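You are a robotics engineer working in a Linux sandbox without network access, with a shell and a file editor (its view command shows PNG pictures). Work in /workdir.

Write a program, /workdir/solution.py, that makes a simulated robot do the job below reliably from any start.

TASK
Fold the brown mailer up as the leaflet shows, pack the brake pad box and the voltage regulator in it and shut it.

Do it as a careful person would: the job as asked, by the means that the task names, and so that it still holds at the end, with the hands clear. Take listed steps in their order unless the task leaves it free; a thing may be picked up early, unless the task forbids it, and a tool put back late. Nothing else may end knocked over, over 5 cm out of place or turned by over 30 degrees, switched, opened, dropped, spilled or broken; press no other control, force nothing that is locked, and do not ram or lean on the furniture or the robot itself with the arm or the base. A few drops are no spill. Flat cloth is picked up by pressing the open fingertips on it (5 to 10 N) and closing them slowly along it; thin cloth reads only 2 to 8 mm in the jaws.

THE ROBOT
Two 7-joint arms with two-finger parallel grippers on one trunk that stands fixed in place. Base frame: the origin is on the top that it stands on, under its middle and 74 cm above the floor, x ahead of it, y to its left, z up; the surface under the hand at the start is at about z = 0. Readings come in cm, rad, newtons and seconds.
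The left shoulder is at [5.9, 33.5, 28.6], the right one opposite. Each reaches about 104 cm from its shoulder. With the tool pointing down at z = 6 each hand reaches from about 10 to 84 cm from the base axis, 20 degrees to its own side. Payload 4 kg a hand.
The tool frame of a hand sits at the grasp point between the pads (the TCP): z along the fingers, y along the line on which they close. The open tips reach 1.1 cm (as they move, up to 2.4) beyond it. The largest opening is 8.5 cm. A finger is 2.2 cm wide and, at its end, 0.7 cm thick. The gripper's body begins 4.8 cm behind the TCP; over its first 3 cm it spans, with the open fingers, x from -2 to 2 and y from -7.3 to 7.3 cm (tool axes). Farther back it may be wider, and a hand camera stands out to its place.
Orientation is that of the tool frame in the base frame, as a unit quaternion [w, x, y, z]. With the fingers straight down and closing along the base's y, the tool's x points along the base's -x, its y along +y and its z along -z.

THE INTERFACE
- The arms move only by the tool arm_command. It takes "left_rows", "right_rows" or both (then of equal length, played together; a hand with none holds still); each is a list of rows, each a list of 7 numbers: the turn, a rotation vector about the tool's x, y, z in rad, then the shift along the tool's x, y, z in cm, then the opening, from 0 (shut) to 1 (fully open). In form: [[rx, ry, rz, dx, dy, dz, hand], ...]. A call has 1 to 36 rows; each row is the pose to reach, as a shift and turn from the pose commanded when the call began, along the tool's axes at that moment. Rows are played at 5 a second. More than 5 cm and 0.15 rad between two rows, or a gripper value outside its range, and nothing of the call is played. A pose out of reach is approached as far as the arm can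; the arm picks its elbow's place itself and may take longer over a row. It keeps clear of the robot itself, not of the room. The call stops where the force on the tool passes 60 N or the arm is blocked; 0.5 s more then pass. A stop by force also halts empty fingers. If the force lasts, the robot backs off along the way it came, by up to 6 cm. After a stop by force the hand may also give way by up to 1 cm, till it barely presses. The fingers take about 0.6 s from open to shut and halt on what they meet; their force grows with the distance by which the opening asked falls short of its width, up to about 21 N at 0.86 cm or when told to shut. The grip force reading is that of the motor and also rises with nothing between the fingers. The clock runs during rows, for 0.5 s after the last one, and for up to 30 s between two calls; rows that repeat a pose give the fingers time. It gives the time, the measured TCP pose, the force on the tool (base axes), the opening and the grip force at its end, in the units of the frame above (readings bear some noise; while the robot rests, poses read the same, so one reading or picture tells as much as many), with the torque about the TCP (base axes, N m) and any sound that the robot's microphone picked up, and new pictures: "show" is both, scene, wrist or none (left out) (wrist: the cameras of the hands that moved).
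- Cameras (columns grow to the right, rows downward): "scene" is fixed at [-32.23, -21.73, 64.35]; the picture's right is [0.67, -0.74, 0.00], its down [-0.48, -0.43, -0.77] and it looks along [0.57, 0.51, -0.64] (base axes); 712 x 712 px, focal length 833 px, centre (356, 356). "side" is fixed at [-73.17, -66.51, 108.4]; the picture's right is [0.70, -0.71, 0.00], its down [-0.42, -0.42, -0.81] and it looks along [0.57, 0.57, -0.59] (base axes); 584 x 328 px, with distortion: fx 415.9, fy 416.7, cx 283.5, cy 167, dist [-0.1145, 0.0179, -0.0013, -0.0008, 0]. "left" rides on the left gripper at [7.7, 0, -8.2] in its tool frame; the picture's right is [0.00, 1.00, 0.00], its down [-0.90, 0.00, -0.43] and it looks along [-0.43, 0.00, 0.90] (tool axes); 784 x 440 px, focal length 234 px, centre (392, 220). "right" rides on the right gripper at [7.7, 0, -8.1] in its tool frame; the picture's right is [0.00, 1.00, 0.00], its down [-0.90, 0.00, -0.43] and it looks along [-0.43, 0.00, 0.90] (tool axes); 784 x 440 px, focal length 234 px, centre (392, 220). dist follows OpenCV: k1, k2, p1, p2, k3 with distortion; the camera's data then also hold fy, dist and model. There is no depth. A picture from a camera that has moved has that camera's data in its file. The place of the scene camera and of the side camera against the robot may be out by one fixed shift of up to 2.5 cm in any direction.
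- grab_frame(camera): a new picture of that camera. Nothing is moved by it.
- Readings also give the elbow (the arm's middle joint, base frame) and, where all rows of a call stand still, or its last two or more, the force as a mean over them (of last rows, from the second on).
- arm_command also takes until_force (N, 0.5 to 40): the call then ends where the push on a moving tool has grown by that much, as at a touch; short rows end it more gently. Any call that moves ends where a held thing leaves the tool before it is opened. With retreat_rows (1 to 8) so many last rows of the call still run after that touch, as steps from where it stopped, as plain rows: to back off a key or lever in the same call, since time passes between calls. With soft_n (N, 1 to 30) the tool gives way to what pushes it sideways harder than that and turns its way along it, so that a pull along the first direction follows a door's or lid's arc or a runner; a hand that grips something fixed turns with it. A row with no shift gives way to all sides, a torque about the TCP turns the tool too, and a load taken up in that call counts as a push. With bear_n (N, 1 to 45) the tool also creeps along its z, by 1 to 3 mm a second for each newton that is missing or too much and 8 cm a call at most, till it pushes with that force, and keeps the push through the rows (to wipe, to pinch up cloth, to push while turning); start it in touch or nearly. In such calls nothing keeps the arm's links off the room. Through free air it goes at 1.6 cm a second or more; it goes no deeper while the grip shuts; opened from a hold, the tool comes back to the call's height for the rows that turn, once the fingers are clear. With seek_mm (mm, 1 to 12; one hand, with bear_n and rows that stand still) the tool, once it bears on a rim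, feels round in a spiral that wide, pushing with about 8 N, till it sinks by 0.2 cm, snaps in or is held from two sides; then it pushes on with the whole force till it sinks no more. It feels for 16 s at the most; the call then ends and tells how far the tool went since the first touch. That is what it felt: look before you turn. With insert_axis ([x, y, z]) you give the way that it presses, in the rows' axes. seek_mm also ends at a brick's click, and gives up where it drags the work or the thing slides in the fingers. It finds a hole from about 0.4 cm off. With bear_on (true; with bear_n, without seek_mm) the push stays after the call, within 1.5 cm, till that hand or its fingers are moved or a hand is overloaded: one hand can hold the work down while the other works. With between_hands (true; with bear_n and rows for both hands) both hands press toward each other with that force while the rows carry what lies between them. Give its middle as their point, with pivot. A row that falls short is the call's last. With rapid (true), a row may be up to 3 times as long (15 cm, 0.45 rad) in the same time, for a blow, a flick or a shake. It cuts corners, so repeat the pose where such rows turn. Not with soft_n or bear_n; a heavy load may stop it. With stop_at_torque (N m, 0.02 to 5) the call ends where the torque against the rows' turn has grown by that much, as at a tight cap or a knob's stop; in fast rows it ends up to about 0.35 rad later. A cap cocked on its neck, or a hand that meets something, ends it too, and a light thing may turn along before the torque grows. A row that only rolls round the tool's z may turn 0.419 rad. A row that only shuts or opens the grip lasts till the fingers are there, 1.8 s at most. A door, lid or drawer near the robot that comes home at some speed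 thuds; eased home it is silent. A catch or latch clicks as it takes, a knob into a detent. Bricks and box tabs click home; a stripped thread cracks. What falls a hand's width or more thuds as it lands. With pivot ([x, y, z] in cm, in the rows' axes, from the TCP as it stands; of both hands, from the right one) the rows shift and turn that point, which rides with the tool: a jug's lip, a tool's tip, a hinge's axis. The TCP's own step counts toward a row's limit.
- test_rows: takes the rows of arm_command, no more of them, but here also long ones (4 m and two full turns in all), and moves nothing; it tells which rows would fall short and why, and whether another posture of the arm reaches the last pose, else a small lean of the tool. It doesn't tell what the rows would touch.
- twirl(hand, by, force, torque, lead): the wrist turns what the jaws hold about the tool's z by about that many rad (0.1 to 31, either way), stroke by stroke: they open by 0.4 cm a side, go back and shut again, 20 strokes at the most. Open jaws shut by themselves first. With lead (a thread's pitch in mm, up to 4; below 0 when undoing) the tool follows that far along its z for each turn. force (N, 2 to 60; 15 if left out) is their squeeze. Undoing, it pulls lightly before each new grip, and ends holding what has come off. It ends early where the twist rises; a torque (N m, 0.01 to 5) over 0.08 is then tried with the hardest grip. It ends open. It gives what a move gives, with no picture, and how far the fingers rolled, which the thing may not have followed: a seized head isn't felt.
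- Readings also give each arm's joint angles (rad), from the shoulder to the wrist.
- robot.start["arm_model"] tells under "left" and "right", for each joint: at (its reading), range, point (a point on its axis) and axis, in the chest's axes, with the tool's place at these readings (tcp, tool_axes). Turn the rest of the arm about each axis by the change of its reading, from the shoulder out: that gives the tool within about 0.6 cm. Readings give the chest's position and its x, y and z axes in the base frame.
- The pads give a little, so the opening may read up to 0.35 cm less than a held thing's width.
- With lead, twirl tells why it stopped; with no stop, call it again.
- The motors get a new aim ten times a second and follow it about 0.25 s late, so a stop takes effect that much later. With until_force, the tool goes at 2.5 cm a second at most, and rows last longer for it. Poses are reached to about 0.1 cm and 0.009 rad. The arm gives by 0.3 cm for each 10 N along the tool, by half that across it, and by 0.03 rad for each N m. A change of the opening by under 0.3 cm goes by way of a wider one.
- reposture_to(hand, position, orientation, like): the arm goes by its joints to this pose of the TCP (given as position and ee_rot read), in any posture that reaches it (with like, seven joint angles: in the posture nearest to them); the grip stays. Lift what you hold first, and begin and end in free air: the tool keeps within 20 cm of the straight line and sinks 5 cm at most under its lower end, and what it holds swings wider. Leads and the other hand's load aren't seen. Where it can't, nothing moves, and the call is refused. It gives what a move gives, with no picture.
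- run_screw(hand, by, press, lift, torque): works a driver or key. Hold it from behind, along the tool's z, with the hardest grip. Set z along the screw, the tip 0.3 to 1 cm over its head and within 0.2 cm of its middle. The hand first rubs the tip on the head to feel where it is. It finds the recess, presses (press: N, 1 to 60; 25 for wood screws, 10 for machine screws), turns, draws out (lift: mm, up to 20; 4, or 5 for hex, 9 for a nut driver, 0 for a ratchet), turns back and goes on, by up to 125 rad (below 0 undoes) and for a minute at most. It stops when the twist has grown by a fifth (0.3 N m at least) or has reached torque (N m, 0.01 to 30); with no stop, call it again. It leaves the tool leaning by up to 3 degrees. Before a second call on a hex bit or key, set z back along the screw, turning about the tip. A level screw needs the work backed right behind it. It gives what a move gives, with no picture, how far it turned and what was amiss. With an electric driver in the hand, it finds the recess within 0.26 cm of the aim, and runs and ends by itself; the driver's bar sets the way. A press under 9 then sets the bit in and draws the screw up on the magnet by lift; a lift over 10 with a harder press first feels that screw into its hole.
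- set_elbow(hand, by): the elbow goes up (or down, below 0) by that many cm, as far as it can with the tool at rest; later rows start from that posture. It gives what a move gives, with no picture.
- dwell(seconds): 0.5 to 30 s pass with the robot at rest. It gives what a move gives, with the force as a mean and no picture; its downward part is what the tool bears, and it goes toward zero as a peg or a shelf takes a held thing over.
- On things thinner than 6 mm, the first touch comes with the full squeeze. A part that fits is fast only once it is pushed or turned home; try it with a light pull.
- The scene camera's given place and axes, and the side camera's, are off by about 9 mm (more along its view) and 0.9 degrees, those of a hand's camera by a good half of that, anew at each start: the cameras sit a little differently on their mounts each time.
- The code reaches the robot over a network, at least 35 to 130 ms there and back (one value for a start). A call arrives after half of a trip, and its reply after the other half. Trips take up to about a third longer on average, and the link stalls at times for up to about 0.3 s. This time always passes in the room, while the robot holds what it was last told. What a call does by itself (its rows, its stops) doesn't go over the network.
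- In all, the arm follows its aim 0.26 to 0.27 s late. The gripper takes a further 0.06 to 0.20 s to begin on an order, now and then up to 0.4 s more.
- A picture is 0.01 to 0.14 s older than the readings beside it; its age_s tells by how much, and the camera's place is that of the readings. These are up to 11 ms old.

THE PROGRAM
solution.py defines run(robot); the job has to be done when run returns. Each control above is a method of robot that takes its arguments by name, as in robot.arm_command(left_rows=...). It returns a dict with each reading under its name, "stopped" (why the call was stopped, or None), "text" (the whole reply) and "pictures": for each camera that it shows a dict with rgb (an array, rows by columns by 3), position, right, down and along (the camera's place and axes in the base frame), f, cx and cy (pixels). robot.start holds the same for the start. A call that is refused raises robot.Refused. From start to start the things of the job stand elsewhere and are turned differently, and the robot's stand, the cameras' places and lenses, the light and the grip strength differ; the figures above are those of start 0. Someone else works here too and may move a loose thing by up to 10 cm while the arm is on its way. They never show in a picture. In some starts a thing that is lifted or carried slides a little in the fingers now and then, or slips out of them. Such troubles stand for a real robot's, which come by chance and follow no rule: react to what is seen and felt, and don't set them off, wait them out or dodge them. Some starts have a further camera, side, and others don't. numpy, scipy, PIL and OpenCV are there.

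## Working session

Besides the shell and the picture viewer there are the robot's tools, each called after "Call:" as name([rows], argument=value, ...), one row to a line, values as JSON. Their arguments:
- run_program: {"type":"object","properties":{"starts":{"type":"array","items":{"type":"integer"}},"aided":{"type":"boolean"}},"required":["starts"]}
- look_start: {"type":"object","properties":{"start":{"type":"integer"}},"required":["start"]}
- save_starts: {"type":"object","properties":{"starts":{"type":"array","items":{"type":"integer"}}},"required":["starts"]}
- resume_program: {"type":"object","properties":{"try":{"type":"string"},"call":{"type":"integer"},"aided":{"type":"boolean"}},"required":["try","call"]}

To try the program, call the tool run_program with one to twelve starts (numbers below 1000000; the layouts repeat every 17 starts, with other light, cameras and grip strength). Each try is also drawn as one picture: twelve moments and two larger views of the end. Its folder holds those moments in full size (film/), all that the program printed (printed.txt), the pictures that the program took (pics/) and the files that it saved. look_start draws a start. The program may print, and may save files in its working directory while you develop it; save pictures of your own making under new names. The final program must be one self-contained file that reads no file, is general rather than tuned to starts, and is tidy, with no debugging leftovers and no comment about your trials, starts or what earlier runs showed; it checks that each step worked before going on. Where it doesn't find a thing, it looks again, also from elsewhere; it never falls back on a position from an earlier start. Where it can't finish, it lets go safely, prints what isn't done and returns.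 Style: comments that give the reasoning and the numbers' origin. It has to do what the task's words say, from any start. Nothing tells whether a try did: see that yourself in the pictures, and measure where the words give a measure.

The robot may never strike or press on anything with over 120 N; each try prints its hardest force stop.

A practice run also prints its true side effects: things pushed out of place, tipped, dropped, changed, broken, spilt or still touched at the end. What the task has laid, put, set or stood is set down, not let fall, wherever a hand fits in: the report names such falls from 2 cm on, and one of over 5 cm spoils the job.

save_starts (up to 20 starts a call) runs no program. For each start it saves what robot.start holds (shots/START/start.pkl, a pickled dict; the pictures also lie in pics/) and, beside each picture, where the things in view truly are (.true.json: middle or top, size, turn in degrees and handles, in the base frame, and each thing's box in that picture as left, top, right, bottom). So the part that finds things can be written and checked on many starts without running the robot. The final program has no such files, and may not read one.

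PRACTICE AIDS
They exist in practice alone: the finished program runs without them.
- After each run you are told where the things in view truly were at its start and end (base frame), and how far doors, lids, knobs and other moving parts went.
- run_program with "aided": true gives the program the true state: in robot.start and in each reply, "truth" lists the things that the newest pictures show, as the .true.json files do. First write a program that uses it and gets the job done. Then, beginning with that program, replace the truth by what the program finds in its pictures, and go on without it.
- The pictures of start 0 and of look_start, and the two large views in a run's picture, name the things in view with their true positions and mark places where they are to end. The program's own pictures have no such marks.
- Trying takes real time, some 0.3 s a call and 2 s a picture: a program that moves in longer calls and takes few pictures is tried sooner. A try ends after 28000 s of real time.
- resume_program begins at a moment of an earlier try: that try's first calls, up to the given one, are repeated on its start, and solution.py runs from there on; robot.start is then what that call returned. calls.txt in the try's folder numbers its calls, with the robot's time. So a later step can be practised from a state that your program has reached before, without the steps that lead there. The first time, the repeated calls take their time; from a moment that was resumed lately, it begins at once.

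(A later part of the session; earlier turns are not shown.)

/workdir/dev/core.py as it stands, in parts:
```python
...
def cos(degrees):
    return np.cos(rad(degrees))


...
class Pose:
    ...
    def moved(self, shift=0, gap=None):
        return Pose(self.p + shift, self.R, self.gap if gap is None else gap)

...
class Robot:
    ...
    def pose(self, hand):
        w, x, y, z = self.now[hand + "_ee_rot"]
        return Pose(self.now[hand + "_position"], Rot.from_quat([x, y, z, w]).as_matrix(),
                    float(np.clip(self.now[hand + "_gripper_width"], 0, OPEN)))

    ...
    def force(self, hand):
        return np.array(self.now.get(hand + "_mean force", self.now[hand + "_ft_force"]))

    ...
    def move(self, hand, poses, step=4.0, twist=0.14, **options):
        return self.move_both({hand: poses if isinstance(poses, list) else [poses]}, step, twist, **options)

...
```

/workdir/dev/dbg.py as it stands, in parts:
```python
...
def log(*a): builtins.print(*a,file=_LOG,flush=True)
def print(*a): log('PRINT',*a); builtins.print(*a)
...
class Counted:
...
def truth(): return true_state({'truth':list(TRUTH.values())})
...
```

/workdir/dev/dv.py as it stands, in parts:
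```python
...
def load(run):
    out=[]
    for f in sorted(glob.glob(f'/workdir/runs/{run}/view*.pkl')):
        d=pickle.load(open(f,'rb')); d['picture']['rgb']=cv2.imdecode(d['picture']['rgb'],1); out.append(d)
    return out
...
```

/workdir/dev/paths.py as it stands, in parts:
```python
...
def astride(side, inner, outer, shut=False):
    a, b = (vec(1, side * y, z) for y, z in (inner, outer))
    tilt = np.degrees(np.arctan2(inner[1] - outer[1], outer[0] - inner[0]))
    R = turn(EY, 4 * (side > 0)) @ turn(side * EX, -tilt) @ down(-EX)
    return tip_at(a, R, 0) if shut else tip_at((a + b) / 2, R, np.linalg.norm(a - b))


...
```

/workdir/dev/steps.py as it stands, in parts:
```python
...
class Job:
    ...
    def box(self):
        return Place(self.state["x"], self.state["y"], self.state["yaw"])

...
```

```bash
cd /workdir/dev
./L 050_start10 36:38 | cut -c1-150; ./L 050_start13 262:276 | cut -c1-140| grep side_wall;  ./L 050_start13 300:316 | cut -c1-140 | grep side_wall; ./L 050_start17 262:276 | cut -c1-140 | grep side_wall; ./L 050_start12 264:276 | cut -c1-140 | grep side_wall
```

```text
== 050_start10
 36 pick:951 L [24.7 42.3 2.8] w4.43
 37 set_down:961 L [34.7 -19.6 4.2] w4.43 | brake [ 35.8 -24.2 0.9] -180.0 volta [ 35. -19.6 2.2] 0.0
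 38 set_down:962 L [34.7 -19.5 4.2] err[-0.04 -0.04 2.02] F[1 1 2] w4.43 touch
 262 side_wall:1260 R [28.8 9.9 11.2] w0.00 | rO=91 rT=30 rI=13
 263 side_wall:1261 R [28.9 9.9 3.9] err[-0.02 0.36 0.27] F[-0 4 6] w2.46 | rFe=89 rBe=90 rT=94 rI=68
 264 side_wall:1264 R [28.9 9.8 4 ] err[0 0.43 0.43] F[-0 4 7] w1.96 | box 28.2 17.8 -1 rT=82 rI=87
 265 side_wall:1264 R [28.9 9.6 4 ] err[-0.01 0.22 0.44] F[-0 2 8] w1.53 | rT=72 rI=101
 266 side_wall:1264 R [28.9 9.3 4 ] err[0.01 -0 0.42] F[-1 -2 9] w0.92 | rT=70 rI=111
 267 side_wall:1264 R [28.9 9.3 4 ] err[0.01 -0 0.42] F[-1 -3 9] w0.92
 268 side_wall:1269 R [28.9 9.4 10.6] w1.84
 269 side_wall:1273 R [28.9 9.4 10.6] w0.00
 270 side_wall:1274 R [28.8 9.4 9.2] err[-0.17 0.09 0.91] F[0 -2 2] w0.00 touch
 304 side_wall:1261 R [28.8 10.1 5.6] w3.95 | rO=85 rT=60 rI=76
 305 side_wall:1261 R [28.8 9.7 3.7] w2.35 | rO=89 rT=72 rI=96
 306 side_wall:1264 R [28.9 9.5 3.6] F[0 2 1] w1.44 | rI=105
 307 side_wall:1264 R [28.8 9.5 3.6] w1.17 | rT=70 rI=108
 308 side_wall:1264 R [28.8 9.4 3.6] F[1 -2 1] w0.93
 309 side_wall:1264 R [28.8 9.4 3.6] F[2 -2 0] w0.93
 310 side_wall:1269 R [28.9 9.4 10.6] w1.83
 311 side_wall:1273 R [28.9 9.4 10.5] w0.00
 312 side_wall:1274 R [28.8 9.5 9.2] err[-0.04 0.05 0.87] F[-1 -3 15] w0.00
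 262 side_wall:1260 R [29.1 6.3 12.5] w0.02 | rO=83
 263 side_wall:1260 R [29.2 10 11.3] F[0 -2 2] w0.02 | rO=91 rT=29 rI=13
 264 side_wall:1261 R [29.2 9.9 4 ] err[0.02 0.38 0.35] F[-1 7 2] w2.47 | rFe=89 rBe=90 rT=94 rI=68
 265 side_wall:1264 R [29.2 9.8 4.1] err[0 0.47 0.53] F[-1 6 6] w1.92 | rT=81 rI=88
 266 side_wall:1264 R [29.2 9.6 4.1] err[0.01 0.3 0.54] F[0 4 7] w1.52 | rT=73 rI=100
 267 side_wall:1264 R [29.2 9.3 4.1] err[0 0.05 0.51] F[-0 0 8] w0.91 | box 28.3 17.8 -1 rT=70 rI=110
 268 side_wall:1264 R [29.2 9.3 4.1] err[0 0.05 0.51] F[-0 0 8] w0.91
 269 side_wall:1269 R [29.2 9.3 10.7] w1.84
 270 side_wall:1273 R [29.2 9.3 10.7] w0.00
 271 side_wall:1274 R [29.2 9.4 9.1] err[0.03 0.13 0.84] F[0 -2 15] w0.00
 265 side_wall:1260 R [29 6.2 12.3] err[0 -0.19 -0.07] w0.00 | rO=84
 266 side_wall:1260 R [29.1 9.9 11.1] err[0.01 -0.17 -0.14] F[-1 -2 2] w0.00 | rO=91 rT=33 rI=13
 267 side_wall:1261 R [29.1 9.8 3.9] err[0.02 0.16 0.25] F[-1 2 7] w2.48 | rFe=90 rBe=90 rT=95 rI=67
 268 side_wall:1264 R [29.1 9.6 4 ] err[0.01 0.22 0.38] F[-2 1 7] w2.03 | rT=82 rI=86
 269 side_wall:1264 R [29.1 9.2 3.9] err[0.01 -0.18 0.35] F[-2 -3 9] w1.07 | box 28.3 17.7 -1 rT=70 rI=109
 270 side_wall:1264 R [29.1 9.2 3.9] err[0.01 -0.22 0.3 ] F[-2 -5 10] w0.94 | rT=72
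 271 side_wall:1264 R [29.1 9.2 3.9] err[0.06 -0.24 0.31] F[-2 -5 10] w0.92
 272 side_wall:1269 R [29 9.2 10.6] w1.81 | rI=105
 273 side_wall:1273 R [28.9 9.3 10.6] w0.00 | box 28.3 17.6 -1
 274 side_wall:1274 R [29.1 9.5 8.9] err[0.03 0.09 0.61] F[-2 -2 14] w0.00 heard: click | rT=91 rI=88
```

```bash
cd /workdir/dev && ./L 050_start13 250:251 | grep LOOK; cat > x1.py <<'E'
def run(robot):
    job=Job(Counted(robot)); bot=job.bot; hand='right'; side=-1; self=job
    def show(tag):
        p,ang,T=truth(); a=[ang.get(k) for k in ('rO','rT','rI')]; c=np.cumsum(a)
        log('SHOW',tag,a,round(8.82+cos(c)@[6.3,.68,6.36],3),bot.now['right_finger_force'],round(bot.pose(hand).gap,2),bot.force(hand).round(),bot.clicks,bot.now['time']); return a[1]
    job.state.update(x=28.0,y=17.95,yaw=-1)
    squeeze = self.box(astride(side, (8.3, 1.2), (9, 1.2), shut=True))
    for a,b,n in ((2.4,1.5,8),(1.5,1.15,12),(1.15,.8,14),(.8,.45,14)):
        bot.move(hand, [squeeze.moved(gap=g) for g in np.linspace(a,b,n)], 0.3); show(b)
    bot.move(hand, [squeeze.moved(gap=1.8)]*3); show('loose')
    bot.move(hand, [squeeze.moved(gap=1.8)]*25); show('wait')
E
./B x1.py
```

```text
 250 LOOK q[0.71] 28.1 17.7 -2 ERR 0.05 -0.15 -0.58 rFe-11 rBe-12
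```

Call:
resume_program(try="050_start13", call=263, aided=true)

```text
start 13: the program ran to its end; ended at 714 s after 6 calls; force stops 0; side effects: returns is still touched; returns lid is still touched; picture: runs/051_start13/film.png
truly, at the start (base frame, cm): brown mailer middle [8.6, 17.5, 0.2], turned -80.0 degrees; brake pad box middle [34.3, -3.4, 0.9], turned -90.0 degrees; brown mailer inside top [9.0, 17.6, 0.3], turned -80.0 degrees; voltage regulator middle [26.8, 35.6, 0.9], turned -18.0 degrees; mailer leaflet middle [52.9, 17.0, 13.3], turned -95.0 degrees; brown mailer tuck flap middle [32.5, 21.7, 0.2], turned to -0.0 degrees (shut 90.0, open 0.0); brown mailer right lid wing middle [26.5, 10.5, 0.2], turned to 0.0 degrees (shut 90.0, open 0.0); brown mailer lid middle [24.8, 20.4, 0.2], turned to -0.0 degrees (shut 90.0, open 0.0); brown mailer right back ear middle [18.5, 8.3, 0.2], turned to 0.0 degrees (shut 90.0, open 0.0); red plug middle [23.2, -11.4, 0.7], turned -90.0 degrees; brown mailer back wall middle [16.8, 19.0, 0.2], turned to -0.0 degrees (shut 90.0, open 0.0); brown mailer left lid wing middle [23.1, 30.2, 0.2], turned to 0.0 degrees (shut 90.0, open 0.0); red plug middle [23.2, -16.6, 0.7], turned -90.0 degrees; brown mailer right wall top middle [11.3, 2.3, 0.2], turned to -0.0 degrees (shut 90.0, open 0.0); brown mailer right outer wall middle [10.7, 5.7, 0.2], turned to -0.0 degrees (shut 90.0, open 0.0); brown mailer right inner wall middle [11.9, -1.1, 0.2], turned to -0.0 degrees (shut 90.0, open 0.0)
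truly, at the end (base frame, cm): brown mailer middle [28.2, 17.8, 0.2], turned -91.0 degrees; brake pad box middle [34.5, -12.6, 0.9], turned -1.0 degrees; brown mailer inside top [28.6, 17.8, 0.3], turned -91.0 degrees; voltage regulator middle [34.9, -19.5, 0.9], turned 0.0 degrees; brown mailer right inner wall middle [28.0, 9.7, 3.5], turned to 101.2 degrees (shut 90.0, open 0.0); brown mailer right outer wall middle [28.0, 9.0, 3.3], turned to 89.7 degrees (shut 90.0, open 0.0); brown mailer left inner wall middle [28.4, 25.9, 3.3], turned to 84.9 degrees (shut 90.0, open 0.0); brown mailer right wall top middle [28.0, 9.3, 6.5], turned to 78.0 degrees (shut 90.0, open 0.0); brown mailer left outer wall middle [28.4, 26.7, 3.3], turned to 89.6 degrees (shut 90.0, open 0.0); brown mailer right front ear middle [25.0, 9.4, 3.2], turned to 89.5 degrees (shut 90.0, open 0.0); brown mailer left front ear middle [25.4, 26.4, 3.2], turned to 89.4 degrees (shut 90.0, open 0.0); brown mailer left back ear middle [31.6, 26.2, 3.3], turned to 89.4 degrees (shut 90.0, open 0.0); brown mailer front wall middle [23.0, 17.9, 3.3], turned to 88.3 degrees (shut 90.0, open 0.0); brown mailer back wall middle [33.6, 17.7, 3.3], turned to 84.8 degrees (shut 90.0, open 0.0); brown mailer right lid wing middle [35.9, 7.6, 10.9], turned to 0.1 degrees (shut 90.0, open 0.0); brown mailer left lid wing middle [36.4, 27.6, 10.9], turned to -0.5 degrees (shut 90.0, open 0.0)
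truly, parts that move: brown mailer tuck flap turns from 90 (shut) to 0 (open) degrees: -0 at the start, -28.2 to 76.5 on the way, 3.9 at the end; brown mailer right lid wing turns from 90 (shut) to 0 (open) degrees: 0 at the start, 0 to 0.2 on the way, 0.1 at the end; brown mailer lid turns from 90 (shut) to 0 (open) degrees: -0 at the start, -46.1 to 8.1 on the way, -21.4 at the end; brown mailer right back ear turns from 90 (shut) to 0 (open) degrees: 0 at the start, -59.6 to 172 on the way, 89.6 at the end; brown mailer back wall turns from 90 (shut) to 0 (open) degrees: -0 at the start, -0.1 to 158.6 on the way, 84.8 at the end; brown mailer left lid wing turns from 90 (shut) to 0 (open) degrees: 0 at the start, -0.6 to 0.3 on the way, -0.5 at the end; brown mailer right wall top turns from 90 (shut) to 0 (open) degrees: -0 at the start, -0 to 94.2 on the way, 78 at the end; brown mailer right outer wall turns from 90 (shut) to 0 (open) degrees: -0 at the start, -0 to 90.7 on the way, 89.7 at the end
```

```bash
cd /workdir/dev; grep -E "SHOW|Error" ../runs/051_*/log.txt
```

```text
SHOW 1.5 [89.1, 79.0, 90.3] 6.975 16.5 1.88 [0. 6. 9.] 0 696.1
SHOW 1.15 [89.5, 71.9, 102.0] 7.499 10.8 1.48 [-0.  2. 10.] 0 699.1
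SHOW 0.8 [90.1, 76.9, 103.3] 8.18 5.9 0.92 [-0. -0. 10.] 0 703.0
SHOW 0.45 [90.2, 77.7, 102.6] 8.189 14.5 0.92 [ 0. -0.  6.] 0 706.4
SHOW loose [89.7, 78.0, 101.3] 8.078 0.0 1.77 [0. 0. 0.] 0 708.2
SHOW wait [89.7, 78.0, 101.2] 8.066 0.1 1.77 [ 0.  0. -0.] 0 713.8
```

```bash
cd /workdir/dev; ./L 050_start25 425:446 | grep LOOK | cut -c1-120; grep -h "LOOK\|SURVEY" ../runs/050_start18/log.txt | cut -c1-70 | head -7; ls ../runs/050_start25/look04*; f=$(ls ../runs/050_start25/look04[12]* | tail -1); ./VL $(realpath $f) 050_start18/look0056; python3 -c "
import cv2; a=cv2.imread('/tmp/v.png'); cv2.imwrite('/tmp/v.png',cv2.resize(a,None,fx=.85,fy=.85,interpolation=cv2.INTER_AREA))"
```

```text
 431 LOOK q[0.81] 28.1 18.0 -0 L=81 ERR -0.03 0.05 0.29 L-10 rW-11
 445 LOOK q[0.89] 28.2 17.9 -0 L=94 T=86 ERR 0.05 0.02 0.18 L+3 rW-11
  SURVEY 0.82 (14.4 12.7 11) [0.22, -0.08, 0.23] leaflet (42.6 18.8 1)
  47 LOOK q[0.56, 0.23] 14.4 12.7 11  ERR 0.23 -0.11 0.07 
  56 LOOK q[0.07, 0.33] 15.3 18.8 12  ERR 4.43 5.97 1.78 
  75 LOOK q[0.24, 0.68] 11.0 12.8 11 B=-0 T=-0 ERR 0.15 -0.04 0.28 
  80 LOOK q[0.65, 0.65] 11.1 12.9 10  ERR 0.18 0.05 -0.14 
  89 LOOK q[0.6, 0.6] 11.1 12.7 11  ERR 0.20 -0.20 0.44 
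  107 LOOK q[0.48, 0.47] 11.1 17.1 1  ERR 0.18 -0.18 0.54 
../runs/050_start25/look0414.pkl
../runs/050_start25/look0431.pkl
../runs/050_start25/look0445.pkl
../runs/050_start25/look0461.pkl
```

View /tmp/v.png

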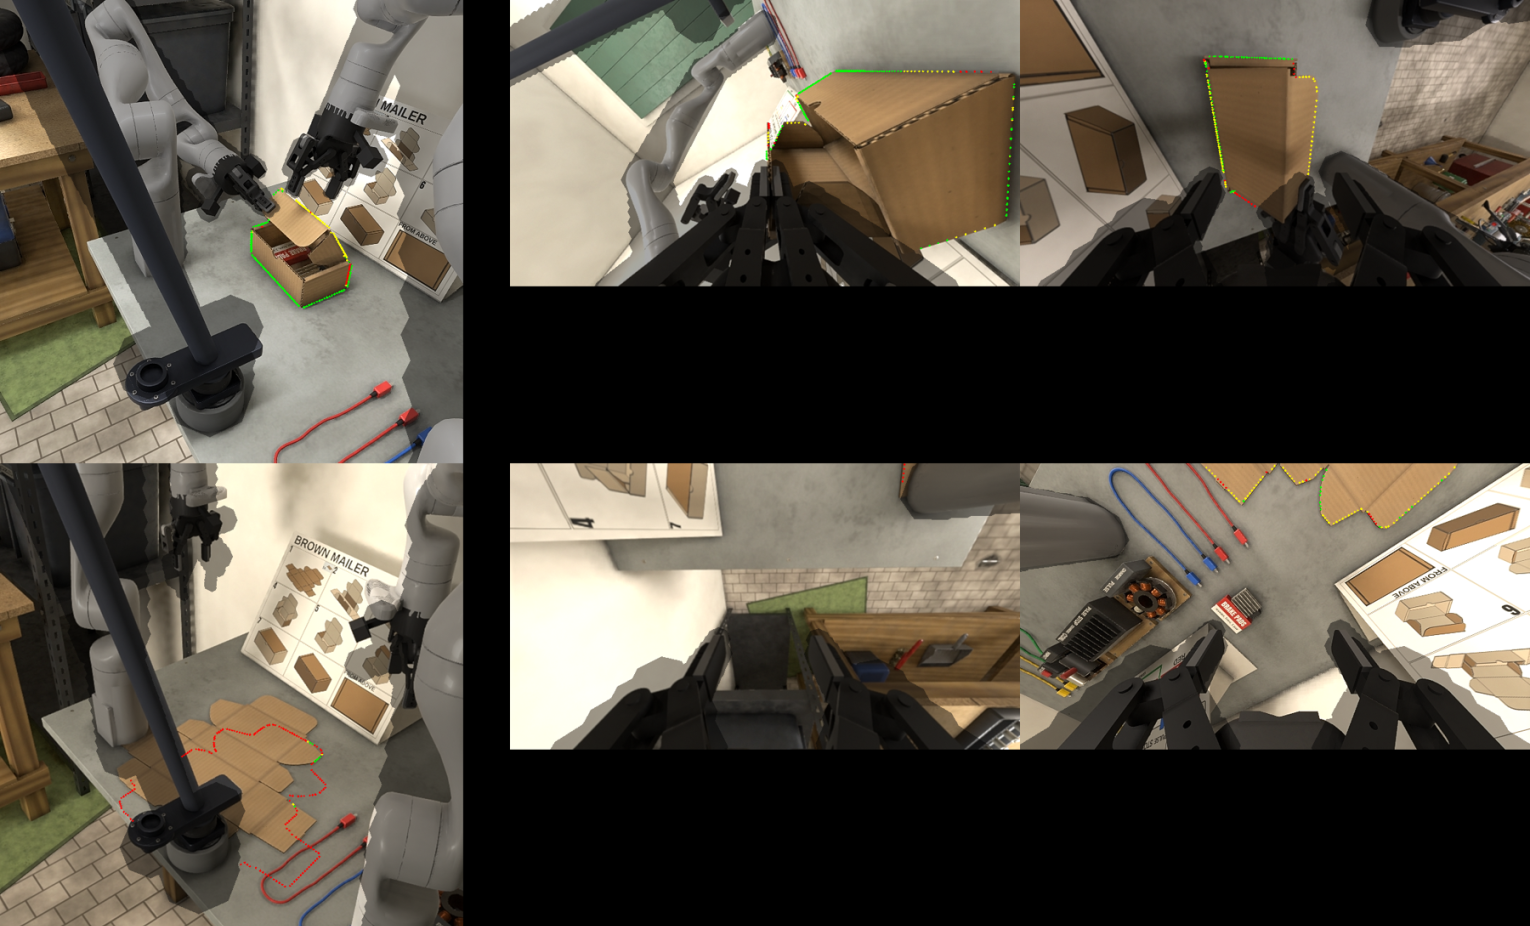

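```bash
cd /workdir/dev && for d in ../runs/050_*; do echo -n "${d##*start}:$(grep -c 'catch_edge:1105' $d/log.txt) "; done; echo; grep -n "bot.move(hand, \[start.moved(1.8" ../runs/050_start28/solution.py | cut -c1-20; ./L 050_start28 60:108 | cut -c1-140 | grep -v "travel\|park"
```

```text
10:4 12:4 13:5 14:4 15:0 16:4 17:4 18:4 2:0 25:9 28:10 3:4 
1105:            bot
== 050_start28
 60 LOOK q[0.95] 11.1 16.2 25 ERR 0.09 0.07 -0.04
 65 LOOK q[0.96] 11.0 16.3 25 ERR 0.01 0.16 -0.08
 67 bear:1033 R [23.6 22.2 2.2] w8.50
 68 bear:1035 R [23.6 22.2 1.7] err[-0 0.11 -0.42] F[-2 -6 22] w8.50
ROOM left approach:1023 0.05
 74 LOOK q[0.94] 11.0 16.3 25 ERR 0.05 0.07 0.06
 76 catch_edge:1105 L [34.6 26.8 2.9] w5.00
 77 catch_edge:1106 L [34.7 26.8 2.4] err[-0 0.01 0.55] w5.00 touch
 78 catch_edge:1108 L [33.8 26.4 2.5] err[0.99 0.45 0.07] w5.02 touch
 79 catch_edge:1111 L [33.6 26.3 2.6] err[0.1 0.02 0.18] F[2 1 5] w5.02
 80 catch_edge:1111 L [33.4 26.2 2.6] err[0.21 0.05 0.22] F[3 2 5] w5.10
 81 catch_edge:1111 L [33 26 2.6] err[0.14 0 0.23] F[3 1 4] w5.10
 82 catch_edge:1111 L [32.8 25.9 2.6] err[0.17 0.02 0.25] F[2 1 5] w5.10
 83 catch_edge:1111 L [32.4 25.7 2.6] err[0.11 -0.01 0.23] F[3 1 5] w5.10
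 84 lift:1120 L [31.7 25.4 4.2] w4.98
 85 catch_edge:1105 L [34.7 26.8 3 ] w4.98
 86 catch_edge:1106 L [34.7 26.8 2.4] err[0.01 0.02 0.56] w4.98 touch
 87 catch_edge:1108 L [33.6 26.2 2.6] err[0.82 0.3 0.22] F[0 0 2] w4.98 touch
 88 catch_edge:1111 L [33.6 26.2 2.6] err[0.23 0.04 0.19] F[2 1 5] w5.09
 89 catch_edge:1111 L [33.2 26.1 2.6] err[0.2 0.04 0.23] F[3 1 5] w5.09
 90 catch_edge:1111 L [32.9 25.9 2.6] err[0.19 0.04 0.24] F[3 1 4] w5.09
 91 catch_edge:1111 L [32.6 25.8 2.6] err[0.24 0.04 0.26] F[2 1 4] w5.09
 92 catch_edge:1111 L [32.3 25.7 2.6] err[0.25 0.05 0.23] F[3 1 4] w5.09
 93 lift:1120 L [31.5 25.4 4.1] w5.00
 94 catch_edge:1105 L [34.7 26.8 2.9] w5.00
 95 catch_edge:1106 L [34.7 26.8 2.4] err[0.01 -0.01 0.57] w5.00 touch
 96 catch_edge:1108 L [33.8 26.4 2.5] err[0.98 0.5 0.06] w5.04 touch
 97 catch_edge:1111 L [33.7 26.4 2.5] err[0.22 0.13 0.06] F[4 4 -0] w5.08
 98 catch_edge:1111 L [33.4 26.2 2.6] err[0.15 0.03 0.18] F[3 2 5] w5.08
 99 catch_edge:1111 L [33 26 2.6] err[0.15 0.03 0.2 ] F[2 1 4] w5.08
 100 catch_edge:1111 L [32.6 25.8 2.6] err[0.19 -0 0.2 ] F[3 1 5] w5.08
 101 catch_edge:1111 L [32.2 25.6 2.6] err[0.15 0.06 0.2 ] F[3 0 5] w5.08
 102 lift:1120 L [31.3 25.4 4.1] w4.99
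 103 catch_edge:1105 L [34.6 26.8 2.9] w4.99
 104 catch_edge:1106 L [34.7 26.8 2.4] err[0.01 -0 0.58] w4.99 touch
 105 catch_edge:1108 L [33.6 26.4 2.6] err[0.84 0.44 0.16] F[1 -0 5] w5.07 touch
 106 catch_edge:1111 L [33.5 26.3 2.6] err[0.1 0.06 0.17] F[3 2 5] w5.05
 107 catch_edge:1111 L [33.4 26.2 2.6] err[0.22 0.11 0.17] F[4 2 6] w5.05
 108 catch_edge:1111 L [33.2 26.1 2.6] err[0.2 0.1 0.16] F[4 1 6] w5.05
```

```bash
cd /workdir/dev && ./L 050_start15 29:40 | cut -c1-140; grep -h ROOM ../runs/050_*/log.txt | sort | uniq -c; python3 -c "
import pickle; s=pickle.load(open('/workdir/shots/0/start.pkl','rb')); print(s['arm_model']['left']['range'])"
```

```text
== 050_start15
STEP 29 set the voltage regulator aside 98.4 252
 30 set_aside:972 R [30 -35.2 26.1] w6.80
ROOM left pick:942 0.07
 33 ITEM 20.6 41.1 276 ERR [ 0.72 -0.1 ] -1.0
 34 pick:948 L [20.5 42.2 9.8] w6.25
 35 pick:949 L [20.5 42.1 2.8] w6.25
 36 pick:951 L [20.5 42.1 2.8] w4.40
 37 set_down:961 L [35.2 -22 4.2] err[-0.04 -0.01 0.28] F[-1 2 6] w4.40 | brake [ 37.2 -26.6 0.9] 10.0 volta [ 33.5 -22. 2.3] 180.0
 38 set_down:962 L [35.2 -22 4.2] err[-0.04 0 2.18] w4.40 touch
 39 let_go:1059 L [36.6 -22 6.9] w6.42 | volta [ 33.9 -21.9 0.9] 180.0
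 40 park:286 L [36.7 -22.1 19.2] err[2.7 -70.11 -4.83] rot1.43 w6.42 left hand out of reach, approached as far as the arm can: row 4 (row 4:
PRINT Trying to set the voltage regulator aside: the left arm does not reach its pose
      1 ROOM left approach:1023 0.04
     11 ROOM left approach:1023 0.05
      1 ROOM left approach:1023 0.06
      1 ROOM left approach:1023 0.08
      3 ROOM left approach:1023 0.09
      2 ROOM left approach:1023 0.1
      1 ROOM left pick:942 0.07
      1 ROOM left views_from:827 0.01
      1 ROOM right approach:1023 -4.88
      1 ROOM right approach:1023 -5.1
      1 ROOM right views_from:827 0.08
[[-3.05433, 3.05433], [-2.19911, 2.19911], [-3.05433, 3.05433], [0.03491, 2.53073], [-3.05433, 3.05433], [-2.04204, 2.04204], [-3.05433, 3.05433]]
```

```bash
cd /workdir/dev && wc -l core.py sight.py paths.py steps.py dbg.py && cat core.py
```

```text
  313 core.py
  334 sight.py
  132 paths.py
  608 steps.py
  137 dbg.py
 1524 total
import re
from contextlib import suppress
from functools import partial

import cv2
import numpy as np
from scipy import ndimage
from scipy.spatial.distance import cdist
from scipy.spatial.transform import Rotation as Rot

HANDS = ("left", "right")
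OTHER = {"left": "right", "right": "left"}
EX, EY, EZ = np.eye(3)
rad = np.radians


def vec(*v):
    return np.array(v, float)


def unit(v):
    return np.asarray(v, float) / np.linalg.norm(v)


def turn(axis, degrees):
    return Rot.from_rotvec(np.asarray(axis, float) * rad(degrees)).as_matrix()


def rotvec(R):
    return Rot.from_matrix(R).as_rotvec()


def sin(degrees):
    return np.sin(rad(degrees))


def cos(degrees):
    return np.cos(rad(degrees))


def down(camera_side):
    """Tool axes with the fingers straight down and the hand camera on the given side."""
    x = unit(camera_side)
    return np.column_stack([x, np.cross(-EZ, x), -EZ])


OPEN = 8.5
PARK = {"left": vec(34, 48, 24), "right": vec(33, -10, 24)}


def tip_length(gap):
    return np.sqrt(5.715 ** 2 - (gap / 2 - 0.62) ** 2) - 3.29


class Pose:
    def __init__(self, p, R, gap):
        self.p, self.R, self.gap = np.asarray(p, float), R, gap

    def moved(self, shift=0, gap=None):
        return Pose(self.p + shift, self.R, self.gap if gap is None else gap)

    def distance(self, other):
        return np.linalg.norm(self.p - other.p) + 5 * np.linalg.norm(self.R - other.R)

    def back(self, by):
        """Drawn back along the fingers."""
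        return self.moved(-by * self.R[:, 2])


def tip_at(point, R, gap, offset=(0, 0, 0)):
    """Pose that has the point `offset` from the middle between the fingertips at `point`."""
    return Pose(np.asarray(point, float) - offset - R[:, 2] * tip_length(gap), R, gap)


class Place:
    def __init__(self, x, y, yaw):
        self.x, self.y, self.yaw = x, y, yaw
        self.o, self.R = vec(x, y, 0), turn(EZ, yaw)

    def __call__(self, a):
        if isinstance(a, Pose):
            return Pose(self.o + self.R @ a.p, self.R @ a.R, a.gap)
        if isinstance(a, list):
            return [self(b) for b in a]
        return self.o + np.asarray(a, float) @ self.R.T

    def local(self, a):
        if isinstance(a, Pose):
            return Pose(self.R.T @ (a.p - self.o), self.R.T @ a.R, a.gap)
        return (np.asarray(a, float) - self.o) @ self.R


def between(start, poses, step=4.0, twist=0.14):
    out = []
    for end in poses:
        v = rotvec(start.R.T @ end.R)
        n = int(np.ceil(max(1, np.linalg.norm(end.p - start.p) / step, np.linalg.norm(v) / twist,
                            abs(end.gap - start.gap) / min(2.5, 2 * step))))
        for t in np.arange(1, n + 1) / n:
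            out.append(Pose(start.p + t * (end.p - start.p), start.R @ Rot.from_rotvec(t * v).as_matrix(),
                            start.gap + t * (end.gap - start.gap)))
        start = end
    return out


class Arm:
    def __init__(self, model, chest):
        self.at, self.limits = np.array(model["at"]), np.array(model["range"])
        self.points = np.array(model["point"]) + chest
        self.axes = np.array([unit(a) for a in model["axis"]])
        self.tcp = np.array(model["tcp"]) + chest
        self.tool = Rot.from_matrix(np.array(model["tool_axes"]).T).as_matrix()
        self.K = np.array([np.cross(np.eye(3), a) for a in self.axes])

    def forward(self, q):
        """q: (n, 7)"""
        n = len(q)
        R, t = np.tile(np.eye(3), (n, 1, 1)), np.zeros((n, 3))
        points, axes = np.empty((n, 7, 3)), np.empty((n, 7, 3))
        for j, K in enumerate(self.K):
            points[:, j], axes[:, j] = R @ self.points[j] + t, R @ self.axes[j]
            a = (q[:, j] - self.at[j])[:, None, None]
            R = R @ (np.eye(3) + np.sin(a) * K + (1 - np.cos(a)) * (K @ K))
            t = points[:, j] - R @ self.points[j]
        return R @ self.tcp + t, R @ self.tool, points, axes

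    def solve(self, q, p, R, rounds):
        lo, hi = self.limits.T
        for _ in range(rounds):
            at, axes_now, points, axes = self.forward(q)
            miss = np.hstack([(p - at) / 30, rotvec(R @ axes_now.transpose(0, 2, 1))])
            J = np.concatenate([np.cross(axes, at[:, None] - points) / 30, axes], 2).transpose(0, 2, 1)
            inverse = J.transpose(0, 2, 1) @ np.linalg.inv(J @ J.transpose(0, 2, 1) + 1e-4 * np.eye(6))
            wish = 0.3 * (np.maximum(0, lo + 0.4 - q) - np.maximum(0, q - hi + 0.4))
            wish[:, 2] -= 0.05 * q[:, 2]
            dq = (inverse @ (miss[..., None] - J @ wish[..., None]))[..., 0] + wish
            q = np.clip(q + dq / np.maximum(1, np.abs(dq).max(1, keepdims=True) / 0.4), lo, hi)
        return q, np.linalg.norm(miss, axis=1)

    def postures(self, poses, q=None):
        """Joint paths along the poses, from `q` or several windings of the wrist, with their room to the limits."""
        path = [poses[0]] + between(poses[0], poses[1:], 3.0, 0.15)
        if q is None:
            w = path[0].p - 31 * path[0].R[:, 2] - self.points[1]
            q1 = np.arctan2(w[1], w[0]) * self.axes[0, 2]
            q = [[q1, 0.5, 0, 1.9, a, b, c] for a in (-1.8, 0, 1.8) for b in (-0.7, 0.7) for c in (-2.2, 0, 2.2)]
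            q, miss = self.solve(np.array(q), path[0].p, path[0].R, 40)
        track, room = [], np.full(len(q), 1.0)
        for pose in path:
            q, miss = self.solve(q, pose.p, pose.R, 4)
            gap = np.minimum(q - self.limits[:, 0], self.limits[:, 1] - q) * [1, 1, 1, 3, 1, 1, 1]
            room = np.minimum(room, gap.min(1) - 20 * miss)
            track.append(q)
        return np.array(track).transpose(1, 0, 2), room


def chain(a, b, radius, n):
    """Balls (x, y, z, r) along a line."""
    return np.column_stack([np.linspace(a, b, n), np.full(n, radius)])


def hand_balls(pose):
    """The gripper, its cameras and the wrist as balls."""
    half, tip = pose.gap / 2, tip_length(pose.gap)
    knuckle = (5.4 + 0.26 * half, -6 - 0.26 * half)
    quarter = np.vstack([chain((0.7, half + 0.4, tip - 0.4), (0.7, half + 0.8, tip - 3.4), 0.42, 6),
                         chain((0.7, half + 2.3, tip - 4), (0.7, *knuckle), 0.85, 6),
                         chain((1.2, half + 0.8, tip - 4.8), (1.2, 1.3, -7.5), 0.75, 5),
                         chain((0.7, *knuckle), (0.7, 3.2, -8), 0.85, 3)])
    balls = np.vstack([quarter * [x, y, 1, 1] for x in (1, -1) for y in (1, -1)]
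                      + [chain((6, -3, -15.4), (6, 3, -15.4), 2.0, 4), chain((-4, 0, -8.8), (-4, 0, -11.2), 1.6, 3),
                         chain((4, 0, -11.5), (8.6, 0, -9.4), 1.9, 3), chain((0, 0, -11), (0, 0, -27), 3.9, 8)])
    return np.column_stack([balls[:, :3] @ pose.R.T + pose.p, balls[:, 3]])


# The robot's fixed parts: the arms' two feet, and the mast with its foot and bracket.
TRUNK = np.vstack([chain((6, 33.3, 2), (6, 33.3, 29), 4.7, 12), chain((6, -33.3, 2), (6, -33.3, 29), 4.7, 12),
                   chain((0, 0, 3), (0, 0, 9), 5.5, 3), chain((-8, 0, 14), (3.5, 0, 14), 3.5, 6),
                   chain((-3, 0, 16), (-17, 0, 75), 2.6, 40)])


class Trouble(Exception):
    """A step did not go as planned."""


class Robot:
    """Moves the hands along poses in the base frame; `aim` is the pose that each hand was last told."""

    def __init__(self, robot):
        self.io, self.now = robot, robot.start
        self.arm = {h: Arm(robot.start["arm_model"][h], robot.start["chest position"]) for h in HANDS}
        self.aim = {h: self.pose(h) for h in HANDS}
        self.clicks = 0

    def pose(self, hand):
        w, x, y, z = self.now[hand + "_ee_rot"]
        return Pose(self.now[hand + "_position"], Rot.from_quat([x, y, z, w]).as_matrix(),
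                    float(np.clip(self.now[hand + "_gripper_width"], 0, OPEN)))

    def joints(self, hand):
        return np.array(self.now[hand + "_joint angles"])

    def force(self, hand):
        return np.array(self.now.get(hand + "_mean force", self.now[hand + "_ft_force"]))

    def balls(self, hand):
        """The whole arm as it stands."""
        joints = self.arm[hand].forward(self.joints(hand)[None])[2][0]
        return np.vstack([hand_balls(self.pose(hand)), chain(joints[1], joints[3], 6, 14),
                          chain(joints[3], joints[5], 5, 12)])

    def rows(self, hand, path):
        a = self.aim[hand]
        return [[*map(float, rotvec(a.R.T @ b.R)), *map(float, a.R.T @ (b.p - a.p)),
                 float(np.clip(b.gap / OPEN, 0, 1))] for b in path]

    def play(self, paths, **options):
        """One call. Gives the number of rows that were begun."""
        self.now = self.io.arm_command(**{h + "_rows": self.rows(h, p) for h, p in paths.items()}, **options)
        self.clicks += "click" in str(self.now.get("heard"))
        stopped = self.now["stopped"]
        row = re.search(r"row (\d+)", stopped or "")
        for hand, path in paths.items():
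            begun = min(len(path), int(row.group(1))) if row else len(path)
            got, last = self.pose(hand), path[begun - 1]
            if stopped and "now the measured" in stopped:
                last = got.moved(gap=last.gap)
            elif stopped:
                passed = between(self.aim[hand], path[:begun], 0.03)
                last = min(passed, key=got.distance)
                if np.linalg.norm(last.p - got.p) > 0.3:
                    last = got.moved(gap=last.gap)
            elif "bear_n" in options:
                last = got.moved(gap=last.gap)
            elif np.linalg.norm(last.p - got.p) > 0.25 and np.linalg.norm(self.force(hand)) < 2:
                last = Pose(got.p, last.R, last.gap)
            self.aim[hand] = last
        return begun

    def move_both(self, goals, step=4.0, twist=0.14, holding=False, **options):
        """Each hand goes through its poses. False if a touch that was asked for ended the move."""
        paths = {h: between(self.aim[h], g, step, twist) for h, g in goals.items()}
        while True:
            n = min(36, max(map(len, paths.values())))
            begun = self.play({h: (p + p[-1:] * n)[:n] for h, p in paths.items()}, **options)
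            stopped = self.now["stopped"] or ""
            if "as was asked" in stopped:
                return False
            # Card that slides between the pads as it folds also reads as a lost hold; that is no trouble.
            if stopped and (holding or "left the tool" not in stopped):
                raise Trouble(stopped)
            for hand, path in paths.items():
                if "out of reach" in self.now["text"] and self.pose(hand).distance(path[:begun][-1]) > 1.5:
                    self.aim[hand] = self.pose(hand).moved(gap=self.aim[hand].gap)
                    raise Trouble(f"the {hand} arm does not reach its pose")
            done = begun - bool(stopped)
            paths = {h: between(self.aim[h], p[done:]) for h, p in paths.items() if p[done:]}
            if not paths:
                return True

    def move(self, hand, poses, step=4.0, twist=0.14, **options):
        return self.move_both({hand: poses if isinstance(poses, list) else [poses]}, step, twist, **options)

    def shift(self, hand, by, step=4.0, gap=None, **options):
        return self.move(hand, self.aim[hand].moved(by, gap), step, **options)

    def lift(self, hand, by):
        """Rise from a press. The robot's aim lay below the reading by an unknown amount, so it is read anew."""
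        self.shift(hand, by * EZ, 1.0)
        self.aim[hand] = Pose(self.pose(hand).p, self.aim[hand].R, self.aim[hand].gap)

    def parked(self, hand, a):
        """Poses at the hand's resting place that follow well on `a`: swung round the shoulder, upright or not."""
        was, then = (p - self.arm[hand].points[1] for p in (a.p - 31 * a.R[:, 2], PARK[hand]))
        swing = turn(EZ, np.degrees(np.arctan2(then[1], then[0]) - np.arctan2(was[1], was[0])))
        upright = Rot.align_vectors([-EZ], [a.R[:, 2]])[0].as_matrix() @ a.R
        return [Pose(PARK[hand], R, a.gap) for R in (swing @ upright, a.R, swing @ a.R)]

    def park(self, hand, gap=None, **options):
        a = self.aim[hand]
        if np.linalg.norm(a.p - PARK[hand]) < 1 and gap in (None, a.gap):
            return
        up = a.moved(EZ * max(0, PARK[hand][2] - a.p[2]))
        home = max(self.parked(hand, a),
                   key=lambda p: min(0.03, self.arm[hand].postures([a, up, p], self.joints(hand)[None])[1][0]))
        self.move(hand, [up, home.moved(gap=gap)], **options)

    def ways(self, hand, poses):
        """Ways from the resting place through the poses, the best first: (room to the limits, home, joints there)."""
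        found = []
        for home in self.parked(hand, poses[0]):
            track, room = self.arm[hand].postures([home] + poses)
            cost = (-np.minimum(room, 0.35) + 0.01 * np.abs(track[:, 0] - self.joints(hand)).sum(1)
                    + 0.01 * np.abs(np.diff(track, axis=1)).sum((1, 2)) + 0.1 * np.abs(track[:, :, 2]).max(1))
            best = np.argmin(cost)
            found.append((cost[best], room[best], home, track[best, 0]))
        return [way[1:] for way in sorted(found, key=lambda way: way[0])]

    def travel(self, hand, poses):
        """Go through free air to the first of the poses, in a posture that reaches them all."""
        first = poses[0]
        over = first.moved(EZ * max(0, PARK[hand][2] - first.p[2]))
        self.park(hand, first.gap)
        for _, home, joints in self.ways(hand, [over] + poses):
            x, y, z, w = Rot.from_matrix(home.R).as_quat()
            try:
                self.now = self.io.reposture_to(hand=hand, position=home.p.tolist(), orientation=[w, x, y, z],
                                                like=joints.tolist())
            except self.io.Refused:
                continue
            self.aim[hand] = self.pose(hand).moved(gap=home.gap) if self.now["stopped"] else home
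            break
        self.move(hand, [over, first])
```

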